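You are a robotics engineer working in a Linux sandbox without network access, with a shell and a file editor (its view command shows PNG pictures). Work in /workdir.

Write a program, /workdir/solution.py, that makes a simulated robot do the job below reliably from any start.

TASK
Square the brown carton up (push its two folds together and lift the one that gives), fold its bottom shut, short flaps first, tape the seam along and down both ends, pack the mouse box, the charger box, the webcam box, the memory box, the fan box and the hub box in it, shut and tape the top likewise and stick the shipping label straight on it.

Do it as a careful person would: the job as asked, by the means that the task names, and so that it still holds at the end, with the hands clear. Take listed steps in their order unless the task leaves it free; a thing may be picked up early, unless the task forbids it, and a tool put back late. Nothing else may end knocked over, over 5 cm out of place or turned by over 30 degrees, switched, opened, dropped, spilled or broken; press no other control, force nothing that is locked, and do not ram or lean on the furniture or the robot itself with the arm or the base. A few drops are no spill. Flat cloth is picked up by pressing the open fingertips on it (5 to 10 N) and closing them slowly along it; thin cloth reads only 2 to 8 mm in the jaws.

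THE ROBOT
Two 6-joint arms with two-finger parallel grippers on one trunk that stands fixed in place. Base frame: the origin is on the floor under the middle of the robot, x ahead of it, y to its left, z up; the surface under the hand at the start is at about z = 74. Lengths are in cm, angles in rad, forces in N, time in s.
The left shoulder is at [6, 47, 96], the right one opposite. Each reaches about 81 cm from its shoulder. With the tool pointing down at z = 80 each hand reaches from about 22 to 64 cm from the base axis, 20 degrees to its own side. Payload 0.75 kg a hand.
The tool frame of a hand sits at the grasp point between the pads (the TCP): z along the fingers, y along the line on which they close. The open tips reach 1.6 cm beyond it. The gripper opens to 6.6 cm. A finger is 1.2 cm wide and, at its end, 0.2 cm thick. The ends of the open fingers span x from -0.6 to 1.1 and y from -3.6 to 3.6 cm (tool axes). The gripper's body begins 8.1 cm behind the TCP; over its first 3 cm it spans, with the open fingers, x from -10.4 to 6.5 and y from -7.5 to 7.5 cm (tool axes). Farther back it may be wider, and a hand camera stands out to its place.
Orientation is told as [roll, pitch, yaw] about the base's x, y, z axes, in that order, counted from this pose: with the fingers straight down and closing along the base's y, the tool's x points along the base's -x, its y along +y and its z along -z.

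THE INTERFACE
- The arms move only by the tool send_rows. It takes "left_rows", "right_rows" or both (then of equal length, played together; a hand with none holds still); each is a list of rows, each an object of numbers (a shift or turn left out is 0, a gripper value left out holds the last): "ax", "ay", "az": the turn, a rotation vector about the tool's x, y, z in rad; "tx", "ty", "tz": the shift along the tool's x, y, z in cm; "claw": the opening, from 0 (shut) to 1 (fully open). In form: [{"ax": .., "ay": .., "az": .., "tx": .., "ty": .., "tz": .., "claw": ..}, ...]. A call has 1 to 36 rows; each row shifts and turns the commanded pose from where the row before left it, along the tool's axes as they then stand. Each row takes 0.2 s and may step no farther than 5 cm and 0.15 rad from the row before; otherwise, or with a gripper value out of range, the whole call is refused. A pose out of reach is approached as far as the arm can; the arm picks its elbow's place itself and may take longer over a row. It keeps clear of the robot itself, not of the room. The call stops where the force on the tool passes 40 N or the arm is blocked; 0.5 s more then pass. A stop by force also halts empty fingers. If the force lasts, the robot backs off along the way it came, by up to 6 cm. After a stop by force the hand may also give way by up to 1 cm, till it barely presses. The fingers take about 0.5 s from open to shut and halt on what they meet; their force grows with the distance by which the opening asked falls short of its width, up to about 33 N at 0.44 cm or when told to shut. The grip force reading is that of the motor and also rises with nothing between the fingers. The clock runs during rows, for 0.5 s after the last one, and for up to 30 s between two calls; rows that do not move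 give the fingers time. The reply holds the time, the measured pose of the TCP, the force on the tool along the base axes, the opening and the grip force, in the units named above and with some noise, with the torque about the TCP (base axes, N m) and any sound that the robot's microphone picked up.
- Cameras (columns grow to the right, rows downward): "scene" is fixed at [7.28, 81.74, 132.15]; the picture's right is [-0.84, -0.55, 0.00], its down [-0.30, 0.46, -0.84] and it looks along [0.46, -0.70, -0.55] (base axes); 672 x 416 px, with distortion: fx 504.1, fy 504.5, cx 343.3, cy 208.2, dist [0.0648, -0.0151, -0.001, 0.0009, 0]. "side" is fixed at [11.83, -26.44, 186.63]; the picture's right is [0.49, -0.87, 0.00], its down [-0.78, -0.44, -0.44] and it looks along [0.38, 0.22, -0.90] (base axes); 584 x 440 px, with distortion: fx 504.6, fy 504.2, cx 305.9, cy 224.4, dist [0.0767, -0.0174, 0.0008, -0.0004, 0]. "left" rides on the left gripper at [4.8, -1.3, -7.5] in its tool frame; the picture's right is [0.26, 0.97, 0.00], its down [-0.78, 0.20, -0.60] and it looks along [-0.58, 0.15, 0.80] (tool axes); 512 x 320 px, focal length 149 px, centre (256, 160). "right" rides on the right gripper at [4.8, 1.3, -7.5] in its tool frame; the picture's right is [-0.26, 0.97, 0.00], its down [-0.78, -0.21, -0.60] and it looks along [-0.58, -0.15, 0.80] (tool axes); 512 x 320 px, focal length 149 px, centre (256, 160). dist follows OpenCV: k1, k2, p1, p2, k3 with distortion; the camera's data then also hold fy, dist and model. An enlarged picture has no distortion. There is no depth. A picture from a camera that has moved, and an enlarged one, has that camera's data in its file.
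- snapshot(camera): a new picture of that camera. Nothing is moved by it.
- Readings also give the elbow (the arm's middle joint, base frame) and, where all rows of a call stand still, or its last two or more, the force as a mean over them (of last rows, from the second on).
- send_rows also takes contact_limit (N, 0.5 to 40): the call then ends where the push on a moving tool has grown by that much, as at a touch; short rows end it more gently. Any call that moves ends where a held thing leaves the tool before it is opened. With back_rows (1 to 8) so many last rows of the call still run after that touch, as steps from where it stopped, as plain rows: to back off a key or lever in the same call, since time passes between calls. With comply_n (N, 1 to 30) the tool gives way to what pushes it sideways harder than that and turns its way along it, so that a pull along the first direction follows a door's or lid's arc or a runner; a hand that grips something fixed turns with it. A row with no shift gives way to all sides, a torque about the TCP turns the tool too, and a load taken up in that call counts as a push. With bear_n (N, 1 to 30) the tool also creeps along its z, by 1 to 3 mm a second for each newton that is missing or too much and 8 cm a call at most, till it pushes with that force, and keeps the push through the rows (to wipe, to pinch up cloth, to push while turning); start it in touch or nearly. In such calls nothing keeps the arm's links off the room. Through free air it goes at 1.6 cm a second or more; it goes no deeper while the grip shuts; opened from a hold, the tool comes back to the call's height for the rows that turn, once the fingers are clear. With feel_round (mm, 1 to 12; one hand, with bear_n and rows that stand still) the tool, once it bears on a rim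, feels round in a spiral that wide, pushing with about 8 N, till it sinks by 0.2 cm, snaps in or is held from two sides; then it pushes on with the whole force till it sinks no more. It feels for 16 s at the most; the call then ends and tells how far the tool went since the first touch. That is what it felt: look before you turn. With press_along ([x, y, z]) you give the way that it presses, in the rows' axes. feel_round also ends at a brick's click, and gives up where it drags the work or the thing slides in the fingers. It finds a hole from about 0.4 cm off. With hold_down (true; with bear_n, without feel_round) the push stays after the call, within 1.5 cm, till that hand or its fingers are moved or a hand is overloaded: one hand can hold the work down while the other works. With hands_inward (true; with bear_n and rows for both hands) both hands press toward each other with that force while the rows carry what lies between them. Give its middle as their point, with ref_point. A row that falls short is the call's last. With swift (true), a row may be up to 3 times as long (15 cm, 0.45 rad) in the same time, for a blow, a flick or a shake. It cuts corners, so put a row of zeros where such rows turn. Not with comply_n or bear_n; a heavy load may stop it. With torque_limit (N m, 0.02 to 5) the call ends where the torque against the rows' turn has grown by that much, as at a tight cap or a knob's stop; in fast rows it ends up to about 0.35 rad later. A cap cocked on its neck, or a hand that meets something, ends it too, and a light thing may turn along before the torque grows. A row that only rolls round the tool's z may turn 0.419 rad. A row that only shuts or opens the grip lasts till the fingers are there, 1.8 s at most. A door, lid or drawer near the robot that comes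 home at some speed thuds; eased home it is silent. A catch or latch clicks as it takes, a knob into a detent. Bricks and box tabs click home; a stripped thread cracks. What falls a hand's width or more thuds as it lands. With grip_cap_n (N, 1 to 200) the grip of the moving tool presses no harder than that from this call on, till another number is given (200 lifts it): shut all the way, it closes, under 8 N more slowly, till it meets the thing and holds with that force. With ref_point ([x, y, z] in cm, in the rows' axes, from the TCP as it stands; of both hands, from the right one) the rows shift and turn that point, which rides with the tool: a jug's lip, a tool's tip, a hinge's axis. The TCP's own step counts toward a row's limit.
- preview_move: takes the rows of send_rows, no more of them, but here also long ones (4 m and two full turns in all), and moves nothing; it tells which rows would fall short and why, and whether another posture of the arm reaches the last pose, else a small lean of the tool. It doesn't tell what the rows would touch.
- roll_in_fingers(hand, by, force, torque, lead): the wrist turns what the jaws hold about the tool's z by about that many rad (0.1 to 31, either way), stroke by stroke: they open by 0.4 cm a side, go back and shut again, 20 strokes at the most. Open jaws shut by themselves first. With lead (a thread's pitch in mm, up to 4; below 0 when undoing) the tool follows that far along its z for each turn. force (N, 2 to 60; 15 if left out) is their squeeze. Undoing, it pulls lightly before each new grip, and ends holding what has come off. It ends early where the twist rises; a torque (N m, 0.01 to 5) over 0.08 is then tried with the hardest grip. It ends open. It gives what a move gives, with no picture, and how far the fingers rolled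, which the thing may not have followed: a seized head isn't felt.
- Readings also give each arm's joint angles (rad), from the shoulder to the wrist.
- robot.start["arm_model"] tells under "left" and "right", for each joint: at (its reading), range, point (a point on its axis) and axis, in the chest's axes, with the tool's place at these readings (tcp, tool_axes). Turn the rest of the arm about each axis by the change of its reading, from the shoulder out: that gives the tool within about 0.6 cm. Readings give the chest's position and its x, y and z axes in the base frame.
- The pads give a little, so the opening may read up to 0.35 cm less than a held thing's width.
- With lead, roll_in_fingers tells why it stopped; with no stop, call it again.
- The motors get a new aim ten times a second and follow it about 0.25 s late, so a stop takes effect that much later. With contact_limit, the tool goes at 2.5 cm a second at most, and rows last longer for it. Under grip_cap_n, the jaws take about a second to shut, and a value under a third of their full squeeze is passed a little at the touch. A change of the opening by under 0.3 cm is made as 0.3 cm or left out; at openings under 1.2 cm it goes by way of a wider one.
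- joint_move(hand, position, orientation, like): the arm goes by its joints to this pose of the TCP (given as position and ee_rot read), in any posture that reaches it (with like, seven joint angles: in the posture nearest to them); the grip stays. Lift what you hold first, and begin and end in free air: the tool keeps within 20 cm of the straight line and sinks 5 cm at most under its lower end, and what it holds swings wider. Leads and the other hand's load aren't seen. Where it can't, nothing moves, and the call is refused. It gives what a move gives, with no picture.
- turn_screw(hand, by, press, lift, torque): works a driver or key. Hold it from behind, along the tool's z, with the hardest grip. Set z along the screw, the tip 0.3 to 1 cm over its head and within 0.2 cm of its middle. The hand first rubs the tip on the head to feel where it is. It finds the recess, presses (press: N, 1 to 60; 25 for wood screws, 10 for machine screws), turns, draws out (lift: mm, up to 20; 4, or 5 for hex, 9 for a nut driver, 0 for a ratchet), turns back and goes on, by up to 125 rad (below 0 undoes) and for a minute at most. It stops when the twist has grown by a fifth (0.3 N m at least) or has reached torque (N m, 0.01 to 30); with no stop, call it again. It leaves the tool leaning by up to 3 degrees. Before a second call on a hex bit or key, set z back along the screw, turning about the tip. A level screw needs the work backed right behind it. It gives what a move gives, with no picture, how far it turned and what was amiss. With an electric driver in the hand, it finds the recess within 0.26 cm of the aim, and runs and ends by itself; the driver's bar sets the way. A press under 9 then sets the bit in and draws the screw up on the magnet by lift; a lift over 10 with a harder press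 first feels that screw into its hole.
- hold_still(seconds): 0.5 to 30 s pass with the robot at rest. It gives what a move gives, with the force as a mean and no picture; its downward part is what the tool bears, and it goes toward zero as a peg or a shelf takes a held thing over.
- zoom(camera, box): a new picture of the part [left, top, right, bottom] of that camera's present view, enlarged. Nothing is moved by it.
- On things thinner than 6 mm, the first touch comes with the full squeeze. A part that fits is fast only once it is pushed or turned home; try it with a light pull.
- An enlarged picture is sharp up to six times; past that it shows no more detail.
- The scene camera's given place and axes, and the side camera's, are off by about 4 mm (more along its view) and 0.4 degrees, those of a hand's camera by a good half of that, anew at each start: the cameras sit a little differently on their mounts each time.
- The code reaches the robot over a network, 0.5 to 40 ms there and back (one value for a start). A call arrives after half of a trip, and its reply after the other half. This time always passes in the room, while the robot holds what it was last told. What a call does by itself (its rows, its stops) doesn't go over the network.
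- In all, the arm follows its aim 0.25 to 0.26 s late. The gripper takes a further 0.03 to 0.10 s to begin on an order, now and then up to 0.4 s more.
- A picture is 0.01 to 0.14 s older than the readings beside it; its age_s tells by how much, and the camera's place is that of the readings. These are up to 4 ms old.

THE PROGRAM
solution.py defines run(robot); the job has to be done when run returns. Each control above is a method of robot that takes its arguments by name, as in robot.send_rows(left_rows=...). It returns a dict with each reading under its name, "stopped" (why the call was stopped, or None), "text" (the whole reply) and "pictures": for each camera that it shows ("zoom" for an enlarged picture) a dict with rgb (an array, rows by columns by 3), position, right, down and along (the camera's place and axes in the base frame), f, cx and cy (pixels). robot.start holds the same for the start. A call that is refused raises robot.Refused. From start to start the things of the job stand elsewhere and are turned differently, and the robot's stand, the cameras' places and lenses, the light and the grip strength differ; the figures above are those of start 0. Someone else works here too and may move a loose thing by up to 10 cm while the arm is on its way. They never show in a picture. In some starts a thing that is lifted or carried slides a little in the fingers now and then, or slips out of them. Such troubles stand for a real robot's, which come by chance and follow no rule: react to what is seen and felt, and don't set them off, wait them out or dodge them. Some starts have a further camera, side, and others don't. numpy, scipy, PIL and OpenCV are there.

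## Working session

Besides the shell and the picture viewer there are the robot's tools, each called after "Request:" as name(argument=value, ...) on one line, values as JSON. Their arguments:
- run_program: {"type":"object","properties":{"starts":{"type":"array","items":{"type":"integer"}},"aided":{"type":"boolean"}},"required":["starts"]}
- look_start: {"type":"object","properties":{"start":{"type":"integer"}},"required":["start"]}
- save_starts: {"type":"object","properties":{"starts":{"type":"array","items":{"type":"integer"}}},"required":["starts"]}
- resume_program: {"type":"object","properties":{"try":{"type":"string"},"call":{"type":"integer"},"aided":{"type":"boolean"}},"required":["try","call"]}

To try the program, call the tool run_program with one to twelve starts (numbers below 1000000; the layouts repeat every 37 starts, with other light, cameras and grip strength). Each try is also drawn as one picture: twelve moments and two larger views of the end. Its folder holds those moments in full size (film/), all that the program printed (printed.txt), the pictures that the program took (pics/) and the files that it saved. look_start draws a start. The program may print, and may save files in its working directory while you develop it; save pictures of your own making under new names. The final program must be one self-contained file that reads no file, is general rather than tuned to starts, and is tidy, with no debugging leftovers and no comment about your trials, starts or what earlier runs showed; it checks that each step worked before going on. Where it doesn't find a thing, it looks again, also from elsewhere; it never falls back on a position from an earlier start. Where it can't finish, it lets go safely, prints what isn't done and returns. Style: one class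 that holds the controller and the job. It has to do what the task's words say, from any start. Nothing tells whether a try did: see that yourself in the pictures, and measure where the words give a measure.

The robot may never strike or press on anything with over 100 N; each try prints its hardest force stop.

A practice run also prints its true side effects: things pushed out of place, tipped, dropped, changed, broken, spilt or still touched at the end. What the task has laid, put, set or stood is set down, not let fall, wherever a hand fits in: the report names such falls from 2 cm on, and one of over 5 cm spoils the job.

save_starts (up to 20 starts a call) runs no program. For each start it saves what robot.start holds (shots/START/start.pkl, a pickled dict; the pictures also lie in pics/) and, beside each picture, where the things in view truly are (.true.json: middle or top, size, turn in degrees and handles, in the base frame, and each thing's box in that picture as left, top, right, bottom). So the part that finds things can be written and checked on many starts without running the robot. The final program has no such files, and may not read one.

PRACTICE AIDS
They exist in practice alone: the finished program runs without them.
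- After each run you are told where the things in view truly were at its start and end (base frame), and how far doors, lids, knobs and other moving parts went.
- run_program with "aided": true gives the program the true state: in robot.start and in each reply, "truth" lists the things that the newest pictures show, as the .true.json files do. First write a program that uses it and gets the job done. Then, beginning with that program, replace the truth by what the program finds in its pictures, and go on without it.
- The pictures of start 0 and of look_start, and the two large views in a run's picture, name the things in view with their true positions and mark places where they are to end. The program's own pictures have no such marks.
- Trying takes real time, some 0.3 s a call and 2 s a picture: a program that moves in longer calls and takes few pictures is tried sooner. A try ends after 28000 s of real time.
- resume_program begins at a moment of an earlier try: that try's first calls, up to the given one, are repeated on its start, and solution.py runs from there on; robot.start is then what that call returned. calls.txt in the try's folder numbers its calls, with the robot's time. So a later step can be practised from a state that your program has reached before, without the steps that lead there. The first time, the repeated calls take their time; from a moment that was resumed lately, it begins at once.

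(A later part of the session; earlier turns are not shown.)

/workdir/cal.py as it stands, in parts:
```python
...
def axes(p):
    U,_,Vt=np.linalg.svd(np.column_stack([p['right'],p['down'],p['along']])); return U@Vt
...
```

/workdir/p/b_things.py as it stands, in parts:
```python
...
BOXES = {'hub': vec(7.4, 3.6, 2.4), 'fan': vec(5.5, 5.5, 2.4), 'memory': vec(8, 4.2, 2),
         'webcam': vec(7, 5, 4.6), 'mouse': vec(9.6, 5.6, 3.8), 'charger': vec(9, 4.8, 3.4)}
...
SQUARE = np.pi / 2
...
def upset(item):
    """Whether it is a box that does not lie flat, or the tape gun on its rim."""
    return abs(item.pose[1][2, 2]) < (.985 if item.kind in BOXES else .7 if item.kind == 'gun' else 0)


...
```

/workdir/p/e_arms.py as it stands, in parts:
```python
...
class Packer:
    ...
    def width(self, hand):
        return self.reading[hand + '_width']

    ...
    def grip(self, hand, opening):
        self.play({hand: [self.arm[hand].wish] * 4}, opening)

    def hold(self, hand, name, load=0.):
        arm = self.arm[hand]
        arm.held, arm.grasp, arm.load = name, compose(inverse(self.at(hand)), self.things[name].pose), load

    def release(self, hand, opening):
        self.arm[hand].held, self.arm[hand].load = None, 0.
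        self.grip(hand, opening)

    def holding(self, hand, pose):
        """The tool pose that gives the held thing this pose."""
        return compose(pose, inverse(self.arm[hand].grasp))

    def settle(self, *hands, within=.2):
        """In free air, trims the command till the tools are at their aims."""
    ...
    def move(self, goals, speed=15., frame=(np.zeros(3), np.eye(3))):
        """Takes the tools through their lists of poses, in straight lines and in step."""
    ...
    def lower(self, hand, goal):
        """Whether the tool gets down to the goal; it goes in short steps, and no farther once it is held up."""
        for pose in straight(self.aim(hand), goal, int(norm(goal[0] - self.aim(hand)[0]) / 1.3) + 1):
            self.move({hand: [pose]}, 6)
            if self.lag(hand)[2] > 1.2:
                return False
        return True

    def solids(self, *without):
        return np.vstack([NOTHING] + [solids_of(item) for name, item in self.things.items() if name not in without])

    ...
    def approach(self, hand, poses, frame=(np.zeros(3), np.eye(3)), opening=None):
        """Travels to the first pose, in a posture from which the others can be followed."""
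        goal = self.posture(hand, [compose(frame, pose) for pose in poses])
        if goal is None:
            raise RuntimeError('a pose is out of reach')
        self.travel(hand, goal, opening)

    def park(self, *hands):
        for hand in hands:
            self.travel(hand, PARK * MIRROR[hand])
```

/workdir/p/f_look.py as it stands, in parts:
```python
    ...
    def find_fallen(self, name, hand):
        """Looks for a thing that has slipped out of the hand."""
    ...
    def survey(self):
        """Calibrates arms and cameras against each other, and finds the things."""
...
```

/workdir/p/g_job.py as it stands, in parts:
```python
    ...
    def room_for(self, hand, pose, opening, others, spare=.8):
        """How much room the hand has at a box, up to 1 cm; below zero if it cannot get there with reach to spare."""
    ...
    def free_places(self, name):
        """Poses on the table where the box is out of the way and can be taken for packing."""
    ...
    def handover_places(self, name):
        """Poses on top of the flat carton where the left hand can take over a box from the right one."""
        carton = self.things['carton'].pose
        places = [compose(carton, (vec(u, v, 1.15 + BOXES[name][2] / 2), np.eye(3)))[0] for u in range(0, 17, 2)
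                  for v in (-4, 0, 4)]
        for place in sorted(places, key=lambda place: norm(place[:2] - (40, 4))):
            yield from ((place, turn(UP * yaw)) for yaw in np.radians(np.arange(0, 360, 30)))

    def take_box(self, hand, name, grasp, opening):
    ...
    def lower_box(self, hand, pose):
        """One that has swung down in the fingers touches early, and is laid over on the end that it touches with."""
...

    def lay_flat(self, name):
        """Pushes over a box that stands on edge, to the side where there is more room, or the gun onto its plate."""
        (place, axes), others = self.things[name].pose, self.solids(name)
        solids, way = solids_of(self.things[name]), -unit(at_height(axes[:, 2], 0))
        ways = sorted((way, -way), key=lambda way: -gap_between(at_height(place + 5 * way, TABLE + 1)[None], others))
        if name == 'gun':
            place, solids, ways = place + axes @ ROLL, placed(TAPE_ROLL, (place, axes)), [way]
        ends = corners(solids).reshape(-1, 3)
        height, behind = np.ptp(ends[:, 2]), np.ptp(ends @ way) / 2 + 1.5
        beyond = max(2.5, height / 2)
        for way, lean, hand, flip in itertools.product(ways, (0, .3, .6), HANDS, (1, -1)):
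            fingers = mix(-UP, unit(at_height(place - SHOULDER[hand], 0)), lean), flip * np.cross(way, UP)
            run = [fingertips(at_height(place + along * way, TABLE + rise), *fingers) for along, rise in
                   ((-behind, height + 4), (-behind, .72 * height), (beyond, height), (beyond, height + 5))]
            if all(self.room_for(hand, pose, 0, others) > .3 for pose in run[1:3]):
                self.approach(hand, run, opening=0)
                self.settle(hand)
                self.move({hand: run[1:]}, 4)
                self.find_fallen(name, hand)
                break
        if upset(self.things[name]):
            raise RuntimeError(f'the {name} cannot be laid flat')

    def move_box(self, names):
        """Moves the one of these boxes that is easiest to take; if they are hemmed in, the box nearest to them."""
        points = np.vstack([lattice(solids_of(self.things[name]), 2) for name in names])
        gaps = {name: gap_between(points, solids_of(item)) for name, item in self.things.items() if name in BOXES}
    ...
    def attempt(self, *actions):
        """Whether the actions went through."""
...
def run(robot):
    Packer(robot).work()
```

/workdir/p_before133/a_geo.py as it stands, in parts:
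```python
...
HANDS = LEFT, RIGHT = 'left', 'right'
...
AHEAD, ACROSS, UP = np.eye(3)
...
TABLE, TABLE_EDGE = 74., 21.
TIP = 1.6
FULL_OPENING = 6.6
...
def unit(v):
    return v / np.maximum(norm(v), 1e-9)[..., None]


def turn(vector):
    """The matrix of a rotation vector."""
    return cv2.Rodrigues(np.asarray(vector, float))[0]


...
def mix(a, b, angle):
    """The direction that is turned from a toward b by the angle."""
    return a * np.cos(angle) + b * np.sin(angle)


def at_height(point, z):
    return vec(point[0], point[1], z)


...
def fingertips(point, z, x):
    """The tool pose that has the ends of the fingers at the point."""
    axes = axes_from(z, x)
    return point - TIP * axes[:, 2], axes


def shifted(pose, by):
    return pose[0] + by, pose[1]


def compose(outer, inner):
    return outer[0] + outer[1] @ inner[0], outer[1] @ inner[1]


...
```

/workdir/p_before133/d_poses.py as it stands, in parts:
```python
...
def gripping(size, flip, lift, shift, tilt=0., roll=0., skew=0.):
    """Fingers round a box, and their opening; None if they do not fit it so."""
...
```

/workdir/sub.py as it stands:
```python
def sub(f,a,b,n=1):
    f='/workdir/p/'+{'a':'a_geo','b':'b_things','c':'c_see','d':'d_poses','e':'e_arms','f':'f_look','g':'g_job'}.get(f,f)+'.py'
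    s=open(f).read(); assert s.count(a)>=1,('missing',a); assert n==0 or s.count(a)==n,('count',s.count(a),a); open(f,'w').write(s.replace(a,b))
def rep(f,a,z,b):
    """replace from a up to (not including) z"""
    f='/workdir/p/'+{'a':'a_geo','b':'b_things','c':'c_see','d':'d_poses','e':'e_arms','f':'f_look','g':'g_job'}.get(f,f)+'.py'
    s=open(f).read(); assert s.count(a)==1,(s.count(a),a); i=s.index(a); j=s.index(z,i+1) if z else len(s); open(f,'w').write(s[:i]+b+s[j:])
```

```bash
cd /workdir && sed -n 120,175p tail.py; grep -n "    def " p/e_arms.py; ls runs/143_start457/*.pkl
```

```text
                try: return step()
                except Exception as e:
                    dump(s, 'e%d.pkl' % s.robot.n); log('ERROR', i, s.robot.n, repr(e), ['%s:%d' % (x.name, x.lineno) for x in traceback.extract_tb(e.__traceback__)[1:] if x.name not in ('play', 'spot')]); raise
            return title, wrapped
        return [wrap_step(i, *st) for i, st in enumerate(super().steps())][OPT.get('from', 0):OPT.get('to', 99)]
T0 = time.time()
def run(robot):
    P = Proxy(robot)
    if 'state' in OPT:
        p = Dev.__new__(Dev); d, P.n = pickle.load(open(OPT['state'], 'rb')); p.gun_home = p.carton_home = None; p.tape_cut = p.gun_hangs = False; p.label_swing = d.get('swing'); vars(p).update(d); p.robot = P; p.resumed = True
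    else:
        if OPT.get('noside'): P.start = {**P.start, 'pictures': {k: v for k, v in P.start['pictures'].items() if k != 'side'}}
        p = Dev(P)
    p.saved = []
    try:
        if 'pre' in OPT: exec(open('/workdir/x/%s.py' % OPT['pre']).read(), {**globals(), 's': p})
        p.work()
    except SystemExit: log('stopped as asked')
    except Exception as e: log('ABORT', traceback.format_exc()[-900:] if not isinstance(e, RuntimeError) else e)
    log('END call', P.n, 't %.0f' % P.t, 'real %.0f' % (time.time() - T0))
55:    def __init__(self, robot):
71:    def joints(self, hand):
74:    def width(self, hand):
77:    def tool(self, hand, joints):
80:    def at(self, hand):
83:    def aim(self, hand):
86:    def lag(self, hand):
90:    def take_over(self, hand):
96:    def heed(self, reading):
107:    def sync(self, hand):
117:    def row(self, hand, joints):
129:    def play(self, paths, opening=None):
138:    def wait(self, seconds):
141:    def grip(self, hand, opening):
144:    def hold(self, hand, name, load=0.):
148:    def release(self, hand, opening):
152:    def holding(self, hand, pose):
156:    def settle(self, *hands, within=.2):
174:    def track(self, hand, poses, joints):
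183:    def posture(self, hand, poses):
193:    def leeway(self, hand, poses):
204:    def move(self, goals, speed=15., frame=(np.zeros(3), np.eye(3))):
217:    def lower(self, hand, goal):
225:    def solids(self, *without):
228:    def arm_solids(self, hand):
231:    def obstacles(self, hand):
235:    def joint_line(self, hand, start, end):
247:    def route(self, hand, goal):
253:        def gaps(joints):
258:        def above(joints):
266:        def leg(start, end, margin):
282:    def pass_straight_wrist(self, hand, path):
295:    def travel(self, hand, goal, opening=None):
306:    def approach(self, hand, poses, frame=(np.zeros(3), np.eye(3)), opening=None):
313:    def park(self, *hands):
runs/143_start457/e563.pkl
runs/143_start457/e583.pkl
runs/143_start457/s0.pkl
runs/143_start457/s1.pkl
runs/143_start457/s10.pkl
runs/143_start457/s11.pkl
runs/143_start457/s12.pkl
runs/143_start457/s13.pkl
runs/143_start457/s14.pkl
runs/143_start457/s15.pkl
runs/143_start457/s16.pkl
runs/143_start457/s17.pkl
runs/143_start457/s18.pkl
runs/143_start457/s19.pkl
runs/143_start457/s2.pkl
runs/143_start457/s20.pkl
runs/143_start457/s3.pkl
runs/143_start457/s4.pkl
runs/143_start457/s5.pkl
runs/143_start457/s6.pkl
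runs/143_start457/s7.pkl
runs/143_start457/s8.pkl
runs/143_start457/s9.pkl
```

```bash
cd /workdir && sed -n 136,305p p/e_arms.py; grep -n "def back_off" -A22 p/g_job.py | cut -d- -f2-; cat x/rec0.py x/rec.py x/rec1.py
```

```text
            self.heed(self.robot.send_rows(**rows))

    def wait(self, seconds):
        self.reading = self.robot.hold_still(seconds=seconds)

    def grip(self, hand, opening):
        self.play({hand: [self.arm[hand].wish] * 4}, opening)

    def hold(self, hand, name, load=0.):
        arm = self.arm[hand]
        arm.held, arm.grasp, arm.load = name, compose(inverse(self.at(hand)), self.things[name].pose), load

    def release(self, hand, opening):
        self.arm[hand].held, self.arm[hand].load = None, 0.
        self.grip(hand, opening)

    def holding(self, hand, pose):
        """The tool pose that gives the held thing this pose."""
        return compose(pose, inverse(self.arm[hand].grasp))

    def settle(self, *hands, within=.2):
        """In free air, trims the command till the tools are at their aims."""
        for _ in range(3):
            astray = [hand for hand in hands if norm(self.lag(hand)) > within
                      or norm(turn_of(self.at(hand)[1].T @ self.aim(hand)[1])) > .015]
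            if not astray:
                return
            for hand in astray:
                if norm(self.lag(hand)) > 1.5:
                    raise RuntimeError(f'the {hand} hand is held up')
                arm = self.arm[hand]
                miss = arm.wish - self.joints(hand)
                miss *= np.abs(miss) > .0012
                way = np.where(miss, np.sign(miss), arm.way)
                caution = .3 * (way - arm.way) * sag_and_friction(hand, arm.wish, arm.load)[1]
                arm.bias, arm.way = arm.bias + miss.clip(-.03, .03) - caution, way
            self.play({hand: [self.arm[hand].wish] * 2 for hand in astray})

    def track(self, hand, poses, joints):
        """The joint angles for a run of close poses; None if the arm cannot follow it."""
        path = [joints]
        for pose in poses:
            path.append(backward(hand, pose, self.error[hand], path[-1]))
            if path[-1] is None or np.abs(path[-1] - path[-2]).max() > .9:
                return None
        return path[1:]

    def posture(self, hand, poses):
        """Joint angles at the first pose from which the arm can go through them all; None if there are none."""
        first = backward(hand, poses[0], self.error[hand], margin=-9)
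        if first is None:
            return None
        flipped = np.r_[first[:3], wrap(first[3] + np.pi), -first[4], wrap(first[5] + np.pi)]
        run = filled(poses)
        paths = filter(None, (self.track(hand, run, joints) for joints in (first, flipped)))
        return max(paths, key=lambda path: min(.09, np.min([path - LOWEST, HIGHEST - path])), default=[None])[0]

    def leeway(self, hand, poses):
        """The least bend of the wrist, and the least room of a joint from its stops, on the way through the poses.

        Both are far below zero if the arm cannot go there.
        """
        joints = self.posture(hand, poses)
        if joints is None:
            return -9, -9
        path = np.array(self.track(hand, filled(poses), joints))
        return np.abs(path[:, 4]).min(), np.min([path - LOWEST, HIGHEST - path])

    def move(self, goals, speed=15., frame=(np.zeros(3), np.eye(3))):
        """Takes the tools through their lists of poses, in straight lines and in step."""
        runs = {hand: [self.aim(hand)] for hand in goals}
        for poses in zip(*goals.values()):
            ends = dict(zip(goals, (compose(frame, pose) for pose in poses)))
            count = max(steps_needed(runs[hand][-1], ends[hand], speed) for hand in goals)
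            for hand in goals:
                runs[hand] += straight(runs[hand][-1], ends[hand], count)
        paths = {hand: self.track(hand, run[1:], self.arm[hand].wish) for hand, run in runs.items()}
        if None in paths.values():
            raise RuntimeError('a pose is out of reach')
        self.play(paths)

    def lower(self, hand, goal):
        """Whether the tool gets down to the goal; it goes in short steps, and no farther once it is held up."""
        for pose in straight(self.aim(hand), goal, int(norm(goal[0] - self.aim(hand)[0]) / 1.3) + 1):
            self.move({hand: [pose]}, 6)
            if self.lag(hand)[2] > 1.2:
                return False
        return True

    def solids(self, *without):
        return np.vstack([NOTHING] + [solids_of(item) for name, item in self.things.items() if name not in without])

    def arm_solids(self, hand):
        return arm_solids(hand, self.joints(hand), self.error[hand], self.width(hand))

    def obstacles(self, hand):
        other = RIGHT if hand == LEFT else LEFT
        return np.vstack([TABLE_TOP, BACKDROP, PLATFORM, self.arm_solids(other), self.solids(self.arm[hand].held)])

    def joint_line(self, hand, start, end):
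        """Joint angles in even steps that fit in rows."""
        count = int(np.abs(end - start).max() / .125) + 1
        while True:
            path = list(np.linspace(start, end, count + 1))
            poses = [self.tool(hand, joints) for joints in path]
            worst = max(max(norm(a[0] - b[0]) / 4.2, norm(turn_of(a[1].T @ b[1])) / .125)
                        for a, b in zip(poses, poses[1:]))
            if worst <= 1:
                return path[1:]
            count = int(count * worst) + 1

    def route(self, hand, goal):
        """Joint angles that lead to the goal, clear of all that is known."""
        arm, obstacles = self.arm[hand], self.obstacles(hand)
        carried = [lattice(placed(shape(self.things[arm.held].kind, ())[0], arm.grasp), 3)] if arm.held else []
        local = np.vstack([finger_points(self.width(hand)), BODY_POINTS] + carried)

        def gaps(joints):
            (place, axes), elbow, wrist, _ = forward(hand, joints, self.error[hand])
            return np.minimum(distances(place + local @ axes.T, obstacles).min(1),
                              distances(np.linspace(elbow, wrist, 7), obstacles).min(1) - 5)

        def above(joints):
            pose = self.tool(hand, joints)
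            inward = unit(at_height(SHOULDER[hand] - pose[0], 0))
            ways = 6 * UP, 14 * UP + 4 * inward, 24 * UP + 10 * inward, 8 * UP - 8 * pose[1][:, 2], 10 * UP - 3 * inward
            found = (backward(hand, shifted(pose, way), self.error[hand], joints) for way in ways)
            return [()] + [(tuple(joints),) for joints in found if joints is not None]

        @functools.lru_cache(None)
        def leg(start, end, margin):
            path = self.joint_line(hand, vec(*start), vec(*end))
            return path if all((gaps(joints) >= np.minimum(margin, least)).all() for joints in path) else None

        least = np.minimum(gaps(arm.wish), gaps(goal)) - .3
        middle, dice = (arm.wish + goal) / 2, np.random.default_rng(0)
        scattered = middle - vec(0, .4, 0, 0, 0, 0) + dice.normal(0, .4, (12, 6))
        vias = [PARK * MIRROR[hand], *scattered.clip(LOWEST + .1, HIGHEST - .1)]
        routes = [(tuple(arm.wish), *out, *via, *back, tuple(goal)) for out, via, back in
                  itertools.product(above(arm.wish), [()] + [(tuple(via),) for via in vias], above(goal))]
        routes.sort(key=lambda stops: norm(np.diff(stops, axis=0) * (2, 2, 2, 1, 1, .5)).sum())
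        for margin, stops in itertools.product((3, 1.3, .2), routes):
            if all(leg(*ends, margin) for ends in zip(stops, stops[1:])):
                return [joints for ends in zip(stops, stops[1:]) for joints in leg(*ends, margin)]
        raise RuntimeError('the arm finds no free way')

    def pass_straight_wrist(self, hand, path):
        """Rows steer the wrist badly while it is straight, so the arm goes by its joints there if it can."""
        before = copy.copy(self.arm[hand])
        for joints in path:
            self.row(hand, joints)
        self.sync(hand)
        if not self.arm[hand].synced:
            self.arm[hand] = before
            self.play({hand: path})
            if np.abs(self.joints(hand) - path[-1]).max() > .5:
                self.take_over(hand)
                raise RuntimeError('the arm does not get past its straight wrist')

    def travel(self, hand, goal, opening=None):
        if np.abs(goal - self.arm[hand].wish).max() > 1e-3 or opening is not None:
            path = self.route(hand, goal) + [goal]
            for bent, part in itertools.groupby(path, lambda joints: joints is goal or abs(joints[4]) > .25):
                if bent:
                    self.play({hand: list(part)}, opening)
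                else:
                    self.pass_straight_wrist(hand, list(part))
        if not self.arm[hand].synced:
            self.sync(hand)

840:    def back_off(self, hand):
        """Stops pressing on what the hand may touch, and draws it back: along its fingers if it can, then upward."""
        if norm(self.lag(hand)) > .6:
            self.move({hand: [shifted(self.aim(hand), min(2 * norm(self.lag(hand)), 4) * unit(self.lag(hand)))]}, 6)
        for rise in 0, 4:
            pose = self.aim(hand)
            for way in rise * UP - 5 * pose[1][:, 2], 3 * UP - 3 * pose[1][:, 2], 5 * UP:
                if self.track(hand, straight(pose, shifted(pose, way), 4), self.arm[hand].wish):
                    self.move({hand: [shifted(pose, way)]}, 6)
                    break

    def free_hand(self, hand):
        """Puts down what the hand holds, or looks where it has fallen, and draws the hand back."""
        name, width = self.arm[hand].held, self.width(hand)
        if name == 'gun' and width > 1.5:
            if self.gun_hangs:
                self.back_off(hand)
            return self.put_gun_back()
        if name in BOXES and width > 1.5:
            self.back_off(hand)
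            return self.set_box_down(hand)
        if name == 'carton' and width > .1:
            lowest = corners(solids_of(self.things[name]))[..., 2].min()
s.recover()
s.carton_home=(at_height(s.packing_place,79.2) if OPT['from']<15 and OPT['from']>5 else at_height(s.tape_place,s.things['carton'].pose[0][2])),np.eye(3)
s.recover()
s.tape_cut = True
s.attempt(s.recover) or s.attempt(s.recover)
```

```bash
cd /workdir && cat > /tmp/ed.py <<'EOF'
from sub import *
sub('g','''    def lay_flat(self, name):
        """Pushes over a box that stands on edge, to the side where there is more room, or the gun onto its plate."""
''','''    def set_down_aslant(self, hand, up):
        """Lets go of a box that is held by its edge when it leans so far that it settles on its face."""
        name = self.arm[hand].held
        size, opening, others = BOXES[name], self.width(hand) + 1, self.solids(name)
        foot, tilt = -size * (up + UP) / 2, turn(.62 * np.cross(up, UP))
        for place in self.free_places(name) if hand == LEFT else self.handover_places(name):
            pose = self.holding(hand, compose(place, (foot - tilt @ foot + .1 * UP, tilt)))
            clear = shifted(pose, -3.5 * pose[1][:, 2])
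            if all(self.room_for(hand, at, opening, others) > .3 for at in (pose, clear)):
                self.approach(hand, [shifted(pose, 8 * UP), pose, clear, shifted(clear, 6 * UP)])
                self.lower_box(hand, pose)
                self.release(hand, opening)
                self.things[name].pose = place
                return self.move({hand: [clear, shifted(clear, 6 * UP)]}, 5)
        raise RuntimeError(f'there is no room to lay the {name} box down')

    def tip_over(self, name):
        """Takes a box that stands on edge by its top and lays it down. Gives the hand, if one has room for that."""
        (place, axes), size, others = self.things[name].pose, BOXES[name], self.solids(name)
        up, along, opening = axes[2].round(), np.cross(UP, axes[:, 2]), min(FULL_OPENING, size[2] + 2.4)
        for hand, lean, flip in itertools.product(HANDS, (0, .3, -.3), (1, -1)):
            grasp = fingertips(place + (size @ np.abs(up) / 2 - 1.8) * UP, mix(-UP, along, lean), flip * along)
            if self.room_for(hand, grasp, opening, others) > .3:
                self.approach(hand, [shifted(grasp, 8 * UP), grasp], opening=opening)
                self.move({hand: [shifted(grasp, 3.5 * UP)]}, 10)
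                self.settle(hand)
                self.grip(hand, 0 if self.lower(hand, grasp) else opening)
                if abs(self.width(hand) - size[2]) < .55:
                    self.taken_from = place, axes
                    self.hold(hand, name, 1.)
                else:
                    self.release(hand, opening)
                self.move({hand: [shifted(grasp, 7 * UP)]}, 12)
                if self.arm[hand].held:
                    self.set_down_aslant(hand, up)
                return hand

    def push_over(self, name):
        """Pushes a box over to the side with more room, or the gun onto its plate. Gives the hand, if one can."""
''')
sub('g','''                self.move({hand: run[1:]}, 4)
                self.find_fallen(name, hand)
                break
        if upset(self.things[name]):
''','''                self.move({hand: run[1:]}, 4)
                return hand

    def lay_flat(self, name):
        on_edge = name in BOXES and np.abs(self.things[name].pose[1][2, :2]).max() > .98
        if hand := on_edge and self.tip_over(name) or self.push_over(name):
            self.find_fallen(name, hand)
        if upset(self.things[name]):
''')
EOF
PYTHONPATH=. python3 /tmp/ed.py && cat > x/onedge.py <<'EOF'
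s.survey()
def stand(name):
    size = BOXES[name]; others = s.solids(name)
    for tilt, flip, sh in itertools.product((.6, -.6, .75, -.75, .45, -.45), range(4), (1, -1)):
        way = gripping(size, flip, .5, sh * (size[flip % 2] / 2 - 1.6), tilt)
        if not way or s.room_for(LEFT, compose(s.things[name].pose, way[0]), way[1], others) < .3: continue
        grasp, opening = way; end = np.round(unit(grasp[0] * (1, 1, 0) + TIP * grasp[1][:, 2] * (1, 1, 0)))
        if end @ grasp[1][:, 2] > 0: continue
        up = turn(np.cross(end, UP) * SQUARE)
        for k, place in zip(range(40), s.free_places(name)):
            st = at_height(place[0], TABLE + size @ np.abs(end) / 2), place[1] @ up
            pose = compose(st, grasp)
            if s.room_for(LEFT, pose, opening, others) > .1:
                s.take_box(LEFT, name, grasp, opening); pose = s.holding(LEFT, st)
                s.approach(LEFT, [shifted(pose, 8 * UP), pose]); s.lower_box(LEFT, pose); s.release(LEFT, opening)
                s.move({LEFT: [shifted(pose, 7 * UP)]}, 8); s.things[name].pose = st; s.park(LEFT)
                s.find_fallen(name, LEFT); log('STOOD', name, s.robot.n, upset(s.things[name]), 'real %.0f' % (time.time() - T0)); return True
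names = list(BOXES); k = int(abs(s.things['hub'].pose[0][0]) * 10) % 6; done = 0
for name in names[k:] + names[:k]:
    try:
        if not stand(name): log('CANNOT', name); continue
    except Exception as e: log('STANDERR', name, repr(e)); s.attempt(s.recover); continue
    t = s.robot.t
    ok = s.attempt(s.recover); log('RESULT', name, ok, s.robot.n, 'took %.0f' % (s.robot.t - t), 'real %.0f' % (time.time() - T0))
    done += 1
    if done == 3 or time.time() - T0 > 420: break
EOF
./build v=0 pre=onedge from=1 to=1; awk 'length>120' p/*.py
```

```text
(no output)
```

Request:
run_program(starts=[508,478,479,480,481,482], aided=true)

```text
start 508: the program ran to its end; ended at 413 s after 239 calls; force stops 0; side effects: none; picture: runs/145_start508/film.png
truly, at the start (base frame, cm): brown carton middle [48.2, 15.3, 74.2], turned -78.0 degrees; mouse box middle [43.1, 37.3, 75.9], turned -93.0 degrees; brown carton inside top [43.8, 14.4, 82.3], turned -78.0 degrees; charger box middle [50.4, 46.7, 75.7], turned 59.0 degrees; webcam box middle [46.0, 56.5, 76.3], turned 66.0 degrees; memory box middle [67.8, 45.5, 75.0], turned 128.0 degrees; fan box middle [59.8, 35.7, 75.2], turned 112.0 degrees; hub box middle [65.3, 21.3, 75.2], turned -141.0 degrees; shipping label middle [54.1, -37.0, 81.5], turned -103.0 degrees; brown carton left bottom flap middle [39.0, 16.4, 74.8], turned to 0.0 degrees (shut 90.0, open 0.0); brown carton back bottom flap middle [42.7, -2.3, 75.1], turned to 0.0 degrees (shut 90.0, open 0.0); brown carton left wall middle [47.5, 18.3, 74.8], turned to 2.0 degrees (shut 90.0, open 0.0); brown carton front bottom flap middle [39.3, 13.4, 74.2], turned to 0.0 degrees (shut 90.0, open 0.0); brown carton back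 wall middle [51.6, -0.3, 75.1], turned to 178.0 degrees (shut 90.0, open 0.0); brown carton left top flap middle [56.1, 20.2, 74.8], turned to 0.0 degrees (shut 90.0, open 0.0); brown carton front top flap middle [57.1, 17.3, 74.2], turned to 0.0 degrees (shut 90.0, open 0.0)
truly, at the end (base frame, cm): brown carton middle [48.2, 15.3, 74.2], turned -78.0 degrees; mouse box middle [49.3, 56.8, 75.9], turned 63.0 degrees; brown carton inside top [43.8, 14.4, 82.3], turned -78.0 degrees; charger box middle [38.7, 56.8, 75.7], turned -2.0 degrees; webcam box middle [52.1, 63.9, 77.5], turned 0.0 degrees; memory box middle [67.8, 45.5, 75.0], turned 128.0 degrees; fan box middle [59.8, 35.7, 75.2], turned 112.0 degrees; hub box middle [65.3, 21.3, 75.2], turned -141.0 degrees; shipping label middle [54.1, -37.0, 81.5], turned -103.0 degrees; label feeder middle [56.6, -37.6, 77.7], turned -103.0 degrees
truly, parts that move: brown carton left bottom flap turns from 90 (shut) to 0 (open) degrees: 0 at the start, 0 to 0 on the way, 0 at the end; brown carton back bottom flap turns from 90 (shut) to 0 (open) degrees: 0 at the start, 0 to 0 on the way, 0 at the end; brown carton left wall turns from 90 (shut) to 0 (open) degrees: 2 at the start, 2 to 2 on the way, 2 at the end; brown carton front bottom flap turns from 90 (shut) to 0 (open) degrees: 0 at the start, 0 to 0 on the way, 0 at the end; brown carton back wall turns from 90 (shut) to 0 (open) degrees: 178 at the start, 178 to 178 on the way, 178 at the end; brown carton left top flap turns from 90 (shut) to 0 (open) degrees: 0 at the start, 0 to 0 on the way, 0 at the end; brown carton front top flap turns from 90 (shut) to 0 (open) degrees: 0 at the start, 0 to 0 on the way, 0 at the end; brown carton back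 top flap turns from 90 (shut) to 0 (open) degrees: 0 at the start, 0 to 0 on the way, 0 at the end
Trouble: the arm stopped short (stopped in row 1 (left hand): the held thing left the tool; the commanded pose is now the measured one)

start 478: the program ran to its end; ended at 391 s after 227 calls; force stops 0; side effects: none; picture: runs/145_start478/film.png
truly, at the start (base frame, cm): brown carton middle [43.0, 13.0, 74.2], turned -90.0 degrees; mouse box middle [45.8, 31.6, 75.9], turned 117.0 degrees; brown carton inside top [38.5, 13.0, 82.3], turned -90.0 degrees; charger box middle [64.3, 48.5, 75.7], turned 137.0 degrees; webcam box middle [57.3, 34.5, 76.3], turned -94.0 degrees; memory box middle [34.5, 37.6, 75.0], turned 113.0 degrees; fan box middle [66.4, 32.4, 75.2], turned -76.0 degrees; hub box middle [52.4, 48.4, 75.2], turned -117.0 degrees; shipping label middle [53.5, -37.5, 81.5], turned -90.0 degrees; brown carton back bottom flap middle [33.9, -3.0, 75.1], turned to 0.0 degrees (shut 90.0, open 0.0); brown carton back wall middle [43.0, -3.0, 75.1], turned to 178.0 degrees (shut 90.0, open 0.0); brown carton front bottom flap middle [33.9, 13.0, 74.2], turned to 0.0 degrees (shut 90.0, open 0.0); brown carton left bottom flap middle [34.3, 16.0, 74.8], turned to 0.0 degrees (shut 90.0, open 0.0); brown carton left wall middle [43.0, 16.0, 74.8], turned to 2.0 degrees (shut 90.0, open 0.0); brown carton back top flap middle [52.1, -3.0, 75.1], turned to 0.0 degrees (shut 90.0, open 0.0); brown carton front top flap middle [52.1, 13.0, 74.2], turned to 0.0 degrees (shut 90.0, open 0.0)
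truly, at the end (base frame, cm): 
truly, parts that move: brown carton back bottom flap turns from 90 (shut) to 0 (open) degrees: 0 at the start, 0 to 0 on the way, 0 at the end; brown carton back wall turns from 90 (shut) to 0 (open) degrees: 178 at the start, 178 to 178 on the way, 178 at the end; brown carton front bottom flap turns from 90 (shut) to 0 (open) degrees: 0 at the start, 0 to 0 on the way, 0 at the end; brown carton left bottom flap turns from 90 (shut) to 0 (open) degrees: 0 at the start, 0 to 0 on the way, 0 at the end; brown carton left wall turns from 90 (shut) to 0 (open) degrees: 2 at the start, 2 to 2 on the way, 2 at the end; brown carton back top flap turns from 90 (shut) to 0 (open) degrees: 0 at the start, 0 to 0 on the way, 0 at the end; brown carton front top flap turns from 90 (shut) to 0 (open) degrees: 0 at the start, 0 to 0 on the way, 0 at the end; brown carton left top flap turns from 90 (shut) to 0 (open) degrees: 0 at the start, 0 to 0 on the way, 0 at the end
Trouble: the webcam cannot be laid flat

start 479: the program ran to its end; ended at 404 s after 237 calls; force stops 0; side effects: none; picture: runs/145_start479/film.png
truly, at the start (base frame, cm): brown carton middle [37.7, 14.5, 74.2], turned -68.0 degrees; mouse box middle [32.7, 34.0, 75.9], turned 49.0 degrees; brown carton inside top [33.6, 12.8, 82.3], turned -68.0 degrees; charger box middle [34.7, 50.3, 75.7], turned -103.0 degrees; webcam box middle [56.1, 37.3, 76.3], turned 147.0 degrees; memory box middle [46.5, 42.2, 75.0], turned 18.0 degrees; fan box middle [61.0, 11.8, 75.2], turned 82.0 degrees; hub box middle [67.7, 37.1, 75.2], turned 104.0 degrees; shipping label middle [54.6, -40.7, 81.5], turned -92.0 degrees; brown carton back bottom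 flap middle [35.3, -3.7, 75.1], turned to 0.0 degrees (shut 90.0, open 0.0); brown carton front bottom flap middle [29.3, 11.1, 74.2], turned to 0.0 degrees (shut 90.0, open 0.0); brown carton left bottom flap middle [28.5, 14.0, 74.8], turned to 0.0 degrees (shut 90.0, open 0.0); brown carton back wall middle [43.7, -0.3, 75.1], turned to 178.0 degrees (shut 90.0, open 0.0); brown carton left wall middle [36.6, 17.3, 74.8], turned to 2.0 degrees (shut 90.0, open 0.0); brown carton back top flap middle [52.2, 3.1, 75.1], turned to 0.0 degrees (shut 90.0, open 0.0); brown carton front top flap middle [46.2, 17.9, 74.2], turned to 0.0 degrees (shut 90.0, open 0.0)
truly, at the end (base frame, cm): brown carton middle [37.7, 14.5, 74.2], turned -68.0 degrees; mouse box middle [32.7, 34.0, 75.9], turned 49.0 degrees; brown carton inside top [33.6, 12.8, 82.3], turned -68.0 degrees; charger box middle [34.7, 50.3, 75.7], turned -103.0 degrees; webcam box middle [32.3, 59.9, 76.3], turned -1.0 degrees; memory box middle [51.8, 63.0, 75.0], turned -59.0 degrees; fan box middle [44.4, 55.3, 75.2], turned -117.0 degrees; hub box middle [67.7, 37.1, 75.2], turned 104.0 degrees; shipping label middle [54.6, -40.7, 81.5], turned -92.0 degrees; label feeder middle [57.2, -40.8, 77.7], turned -92.0 degrees
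truly, parts that move: brown carton back bottom flap turns from 90 (shut) to 0 (open) degrees: 0 at the start, 0 to 0 on the way, 0 at the end; brown carton front bottom flap turns from 90 (shut) to 0 (open) degrees: 0 at the start, 0 to 0 on the way, 0 at the end; brown carton left bottom flap turns from 90 (shut) to 0 (open) degrees: 0 at the start, 0 to 0 on the way, 0 at the end; brown carton back wall turns from 90 (shut) to 0 (open) degrees: 178 at the start, 178 to 178 on the way, 178 at the end; brown carton left wall turns from 90 (shut) to 0 (open) degrees: 2 at the start, 2 to 2 on the way, 2 at the end; brown carton back top flap turns from 90 (shut) to 0 (open) degrees: 0 at the start, 0 to 0 on the way, 0 at the end; brown carton front top flap turns from 90 (shut) to 0 (open) degrees: 0 at the start, 0 to 0 on the way, 0 at the end; brown carton left top flap turns from 90 (shut) to 0 (open) degrees: 0 at the start, 0 to 0 on the way, 0 at the end

start 480: the program ran to its end; ended at 394 s after 233 calls; force stops 0; side effects: none; picture: runs/145_start480/film.png
truly, at the start (base frame, cm): mouse box middle [36.1, 22.0, 75.9], turned 35.0 degrees; brown carton inside top [44.2, 1.6, 82.3], turned -83.0 degrees; charger box middle [46.6, 42.5, 75.7], turned -170.0 degrees; webcam box middle [56.9, 41.5, 76.3], turned -153.0 degrees; memory box middle [34.6, 38.0, 75.0], turned -79.0 degrees; fan box middle [66.8, 27.6, 75.2], turned 159.0 degrees; hub box middle [50.4, 22.1, 75.2], turned 138.0 degrees; shipping label middle [67.2, -38.8, 81.5], turned -88.0 degrees; brown carton front bottom flap middle [39.5, 1.1, 74.2], turned to 0.0 degrees (shut 90.0, open 0.0); brown carton back bottom flap middle [41.5, -14.8, 75.1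], turned to 0.0 degrees (shut 90.0, open 0.0); brown carton left bottom flap middle [39.5, 4.1, 74.8], turned to 0.0 degrees (shut 90.0, open 0.0); brown carton right bottom flap middle [42.3, -17.7, 74.5], turned to -0.0 degrees (shut 90.0, open 0.0); brown carton back wall middle [50.6, -13.7, 75.1], turned to 178.0 degrees (shut 90.0, open 0.0); brown carton left wall middle [48.2, 5.2, 74.8], turned to 2.0 degrees (shut 90.0, open 0.0); brown carton right wall middle [51.0, -16.7, 74.5], turned to 2.0 degrees (shut 90.0, open 0.0); brown carton left top flap middle [56.9, 6.3, 74.8], turned to 0.0 degrees (shut 90.0, open 0.0)
truly, at the end (base frame, cm): mouse box middle [36.1, 22.0, 75.9], turned 35.0 degrees; brown carton inside top [44.2, 1.6, 82.3], turned -83.0 degrees; charger box middle [47.5, 51.4, 75.7], turned 3.0 degrees; webcam box middle [56.9, 41.5, 76.3], turned -153.0 degrees; memory box middle [34.6, 38.0, 75.0], turned -79.0 degrees; fan box middle [58.8, 51.4, 75.2], turned 124.0 degrees; hub box middle [38.7, 53.6, 75.2], turned 146.0 degrees; shipping label middle [67.2, -38.8, 81.5], turned -88.0 degrees; red tape gun middle [44.0, -37.3, 76.9], turned -20.0 degrees
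truly, parts that move: brown carton front bottom flap turns from 90 (shut) to 0 (open) degrees: 0 at the start, 0 to 0 on the way, 0 at the end; brown carton back bottom flap turns from 90 (shut) to 0 (open) degrees: 0 at the start, 0 to 0 on the way, 0 at the end; brown carton left bottom flap turns from 90 (shut) to 0 (open) degrees: 0 at the start, 0 to 0 on the way, 0 at the end; brown carton right bottom flap turns from 90 (shut) to 0 (open) degrees: -0 at the start, -0 to -0 on the way, -0 at the end; brown carton back wall turns from 90 (shut) to 0 (open) degrees: 178 at the start, 178 to 178 on the way, 178 at the end; brown carton left wall turns from 90 (shut) to 0 (open) degrees: 2 at the start, 2 to 2 on the way, 2 at the end; brown carton right wall turns from 90 (shut) to 0 (open) degrees: 2 at the start, 2 to 2 on the way, 2 at the end; brown carton left top flap turns from 90 (shut) to 0 (open) degrees: 0 at the start, 0 to 0 on the way, 0 at the end

start 481: the program ran to its end; ended at 432 s after 266 calls; force stops 0; side effects: none; picture: runs/145_start481/film.png
truly, at the start (base frame, cm): brown carton middle [39.1, 2.4, 74.2], turned -73.0 degrees; mouse box middle [54.9, 21.6, 75.9], turned -101.0 degrees; brown carton inside top [34.8, 1.1, 82.3], turned -73.0 degrees; charger box middle [32.4, 23.2, 75.7], turned 78.0 degrees; webcam box middle [65.2, -10.1, 76.3], turned -109.0 degrees; memory box middle [42.1, 21.8, 75.0], turned -161.0 degrees; fan box middle [36.3, 41.8, 75.2], turned 177.0 degrees; hub box middle [66.7, 40.3, 75.2], turned -7.0 degrees; shipping label middle [47.0, -50.6, 81.5], turned -83.0 degrees; brown carton left top flap middle [46.6, 7.9, 74.8], turned to 0.0 degrees (shut 90.0, open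 0.0); brown carton left wall middle [38.2, 5.3, 74.8], turned to 2.0 degrees (shut 90.0, open 0.0); brown carton front top flap middle [47.8, 5.1, 74.2], turned to 0.0 degrees (shut 90.0, open 0.0); brown carton back bottom flap middle [35.1, -15.5, 75.1], turned to 0.0 degrees (shut 90.0, open 0.0); brown carton front bottom flap middle [30.4, -0.2, 74.2], turned to 0.0 degrees (shut 90.0, open 0.0); brown carton left bottom flap middle [29.9, 2.8, 74.8], turned to 0.0 degrees (shut 90.0, open 0.0); brown carton back wall middle [43.8, -12.8, 75.1], turned to 178.0 degrees (shut 90.0, open 0.0)
truly, at the end (base frame, cm): 
truly, parts that move: brown carton left top flap turns from 90 (shut) to 0 (open) degrees: 0 at the start, 0 to 0 on the way, 0 at the end; brown carton left wall turns from 90 (shut) to 0 (open) degrees: 2 at the start, 2 to 2 on the way, 2 at the end; brown carton front top flap turns from 90 (shut) to 0 (open) degrees: 0 at the start, 0 to 0 on the way, 0 at the end; brown carton back bottom flap turns from 90 (shut) to 0 (open) degrees: 0 at the start, 0 to 0 on the way, 0 at the end; brown carton front bottom flap turns from 90 (shut) to 0 (open) degrees: 0 at the start, 0 to 0 on the way, 0 at the end; brown carton left bottom flap turns from 90 (shut) to 0 (open) degrees: 0 at the start, 0 to 0 on the way, 0 at the end; brown carton back wall turns from 90 (shut) to 0 (open) degrees: 178 at the start, 178 to 178 on the way, 178 at the end; brown carton back top flap turns from 90 (shut) to 0 (open) degrees: 0 at the start, 0 to 0 on the way, 0 at the end

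start 482: the program ran to its end; ended at 404 s after 238 calls; force stops 0; side effects: none; picture: runs/145_start482/film.png
truly, at the start (base frame, cm): brown carton middle [38.3, 0.1, 74.2], turned -60.0 degrees; mouse box middle [47.7, 19.9, 75.9], turned -99.0 degrees; brown carton inside top [34.4, -2.1, 82.3], turned -60.0 degrees; charger box middle [48.5, 30.9, 75.7], turned -175.0 degrees; webcam box middle [62.9, 34.0, 76.3], turned 23.0 degrees; memory box middle [32.7, 25.1, 75.0], turned -41.0 degrees; fan box middle [37.7, 43.3, 75.2], turned -104.0 degrees; hub box middle [58.2, 22.9, 75.2], turned 21.0 degrees; shipping label middle [49.6, -48.4, 81.5], turned -85.0 degrees; brown carton left bottom flap middle [29.2, -1.6, 74.8], turned to 0.0 degrees (shut 90.0, open 0.0); brown carton front bottom flap middle [30.3, -4.4, 74.2], turned to 0.0 degrees (shut 90.0, open 0.0); brown carton left top flap middle [44.4, 7.1, 74.8], turned to 0.0 degrees (shut 90.0, open 0.0); brown carton left wall middle [36.8, 2.7, 74.8], turned to 2.0 degrees (shut 90.0, open 0.0); brown carton back bottom flap middle [38.2, -18.3, 75.1], turned to 0.0 degrees (shut 90.0, open 0.0); brown carton front top flap middle [46.2, 4.6, 74.2], turned to 0.0 degrees (shut 90.0, open 0.0); brown carton back wall middle [46.2, -13.8, 75.1], turned to 178.0 degrees (shut 90.0, open 0.0)
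truly, at the end (base frame, cm): brown carton middle [38.3, 0.1, 74.2], turned -60.0 degrees; mouse box middle [47.7, 19.9, 75.9], turned -99.0 degrees; brown carton inside top [34.4, -2.1, 82.3], turned -60.0 degrees; charger box middle [48.5, 30.9, 75.7], turned -175.0 degrees; webcam box middle [32.6, 52.4, 76.3], turned -2.0 degrees; memory box middle [55.0, 54.0, 75.0], turned -148.0 degrees; fan box middle [47.3, 50.0, 75.2], turned 6.0 degrees; hub box middle [58.2, 22.9, 75.2], turned 21.0 degrees; shipping label middle [49.6, -48.4, 81.5], turned -85.0 degrees; label feeder middle [52.2, -48.2, 77.7], turned -85.0 degrees
truly, parts that move: brown carton left bottom flap turns from 90 (shut) to 0 (open) degrees: 0 at the start, 0 to 0 on the way, 0 at the end; brown carton front bottom flap turns from 90 (shut) to 0 (open) degrees: 0 at the start, 0 to 0 on the way, 0 at the end; brown carton left top flap turns from 90 (shut) to 0 (open) degrees: 0 at the start, 0 to 0 on the way, 0 at the end; brown carton left wall turns from 90 (shut) to 0 (open) degrees: 2 at the start, 2 to 2 on the way, 2 at the end; brown carton back bottom flap turns from 90 (shut) to 0 (open) degrees: 0 at the start, 0 to 0 on the way, 0 at the end; brown carton front top flap turns from 90 (shut) to 0 (open) degrees: 0 at the start, 0 to 0 on the way, 0 at the end; brown carton back wall turns from 90 (shut) to 0 (open) degrees: 178 at the start, 178 to 178 on the way, 178 at the end; brown carton right bottom flap turns from 90 (shut) to 0 (open) degrees: -0 at the start, -0 to -0 on the way, -0 at the end
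```

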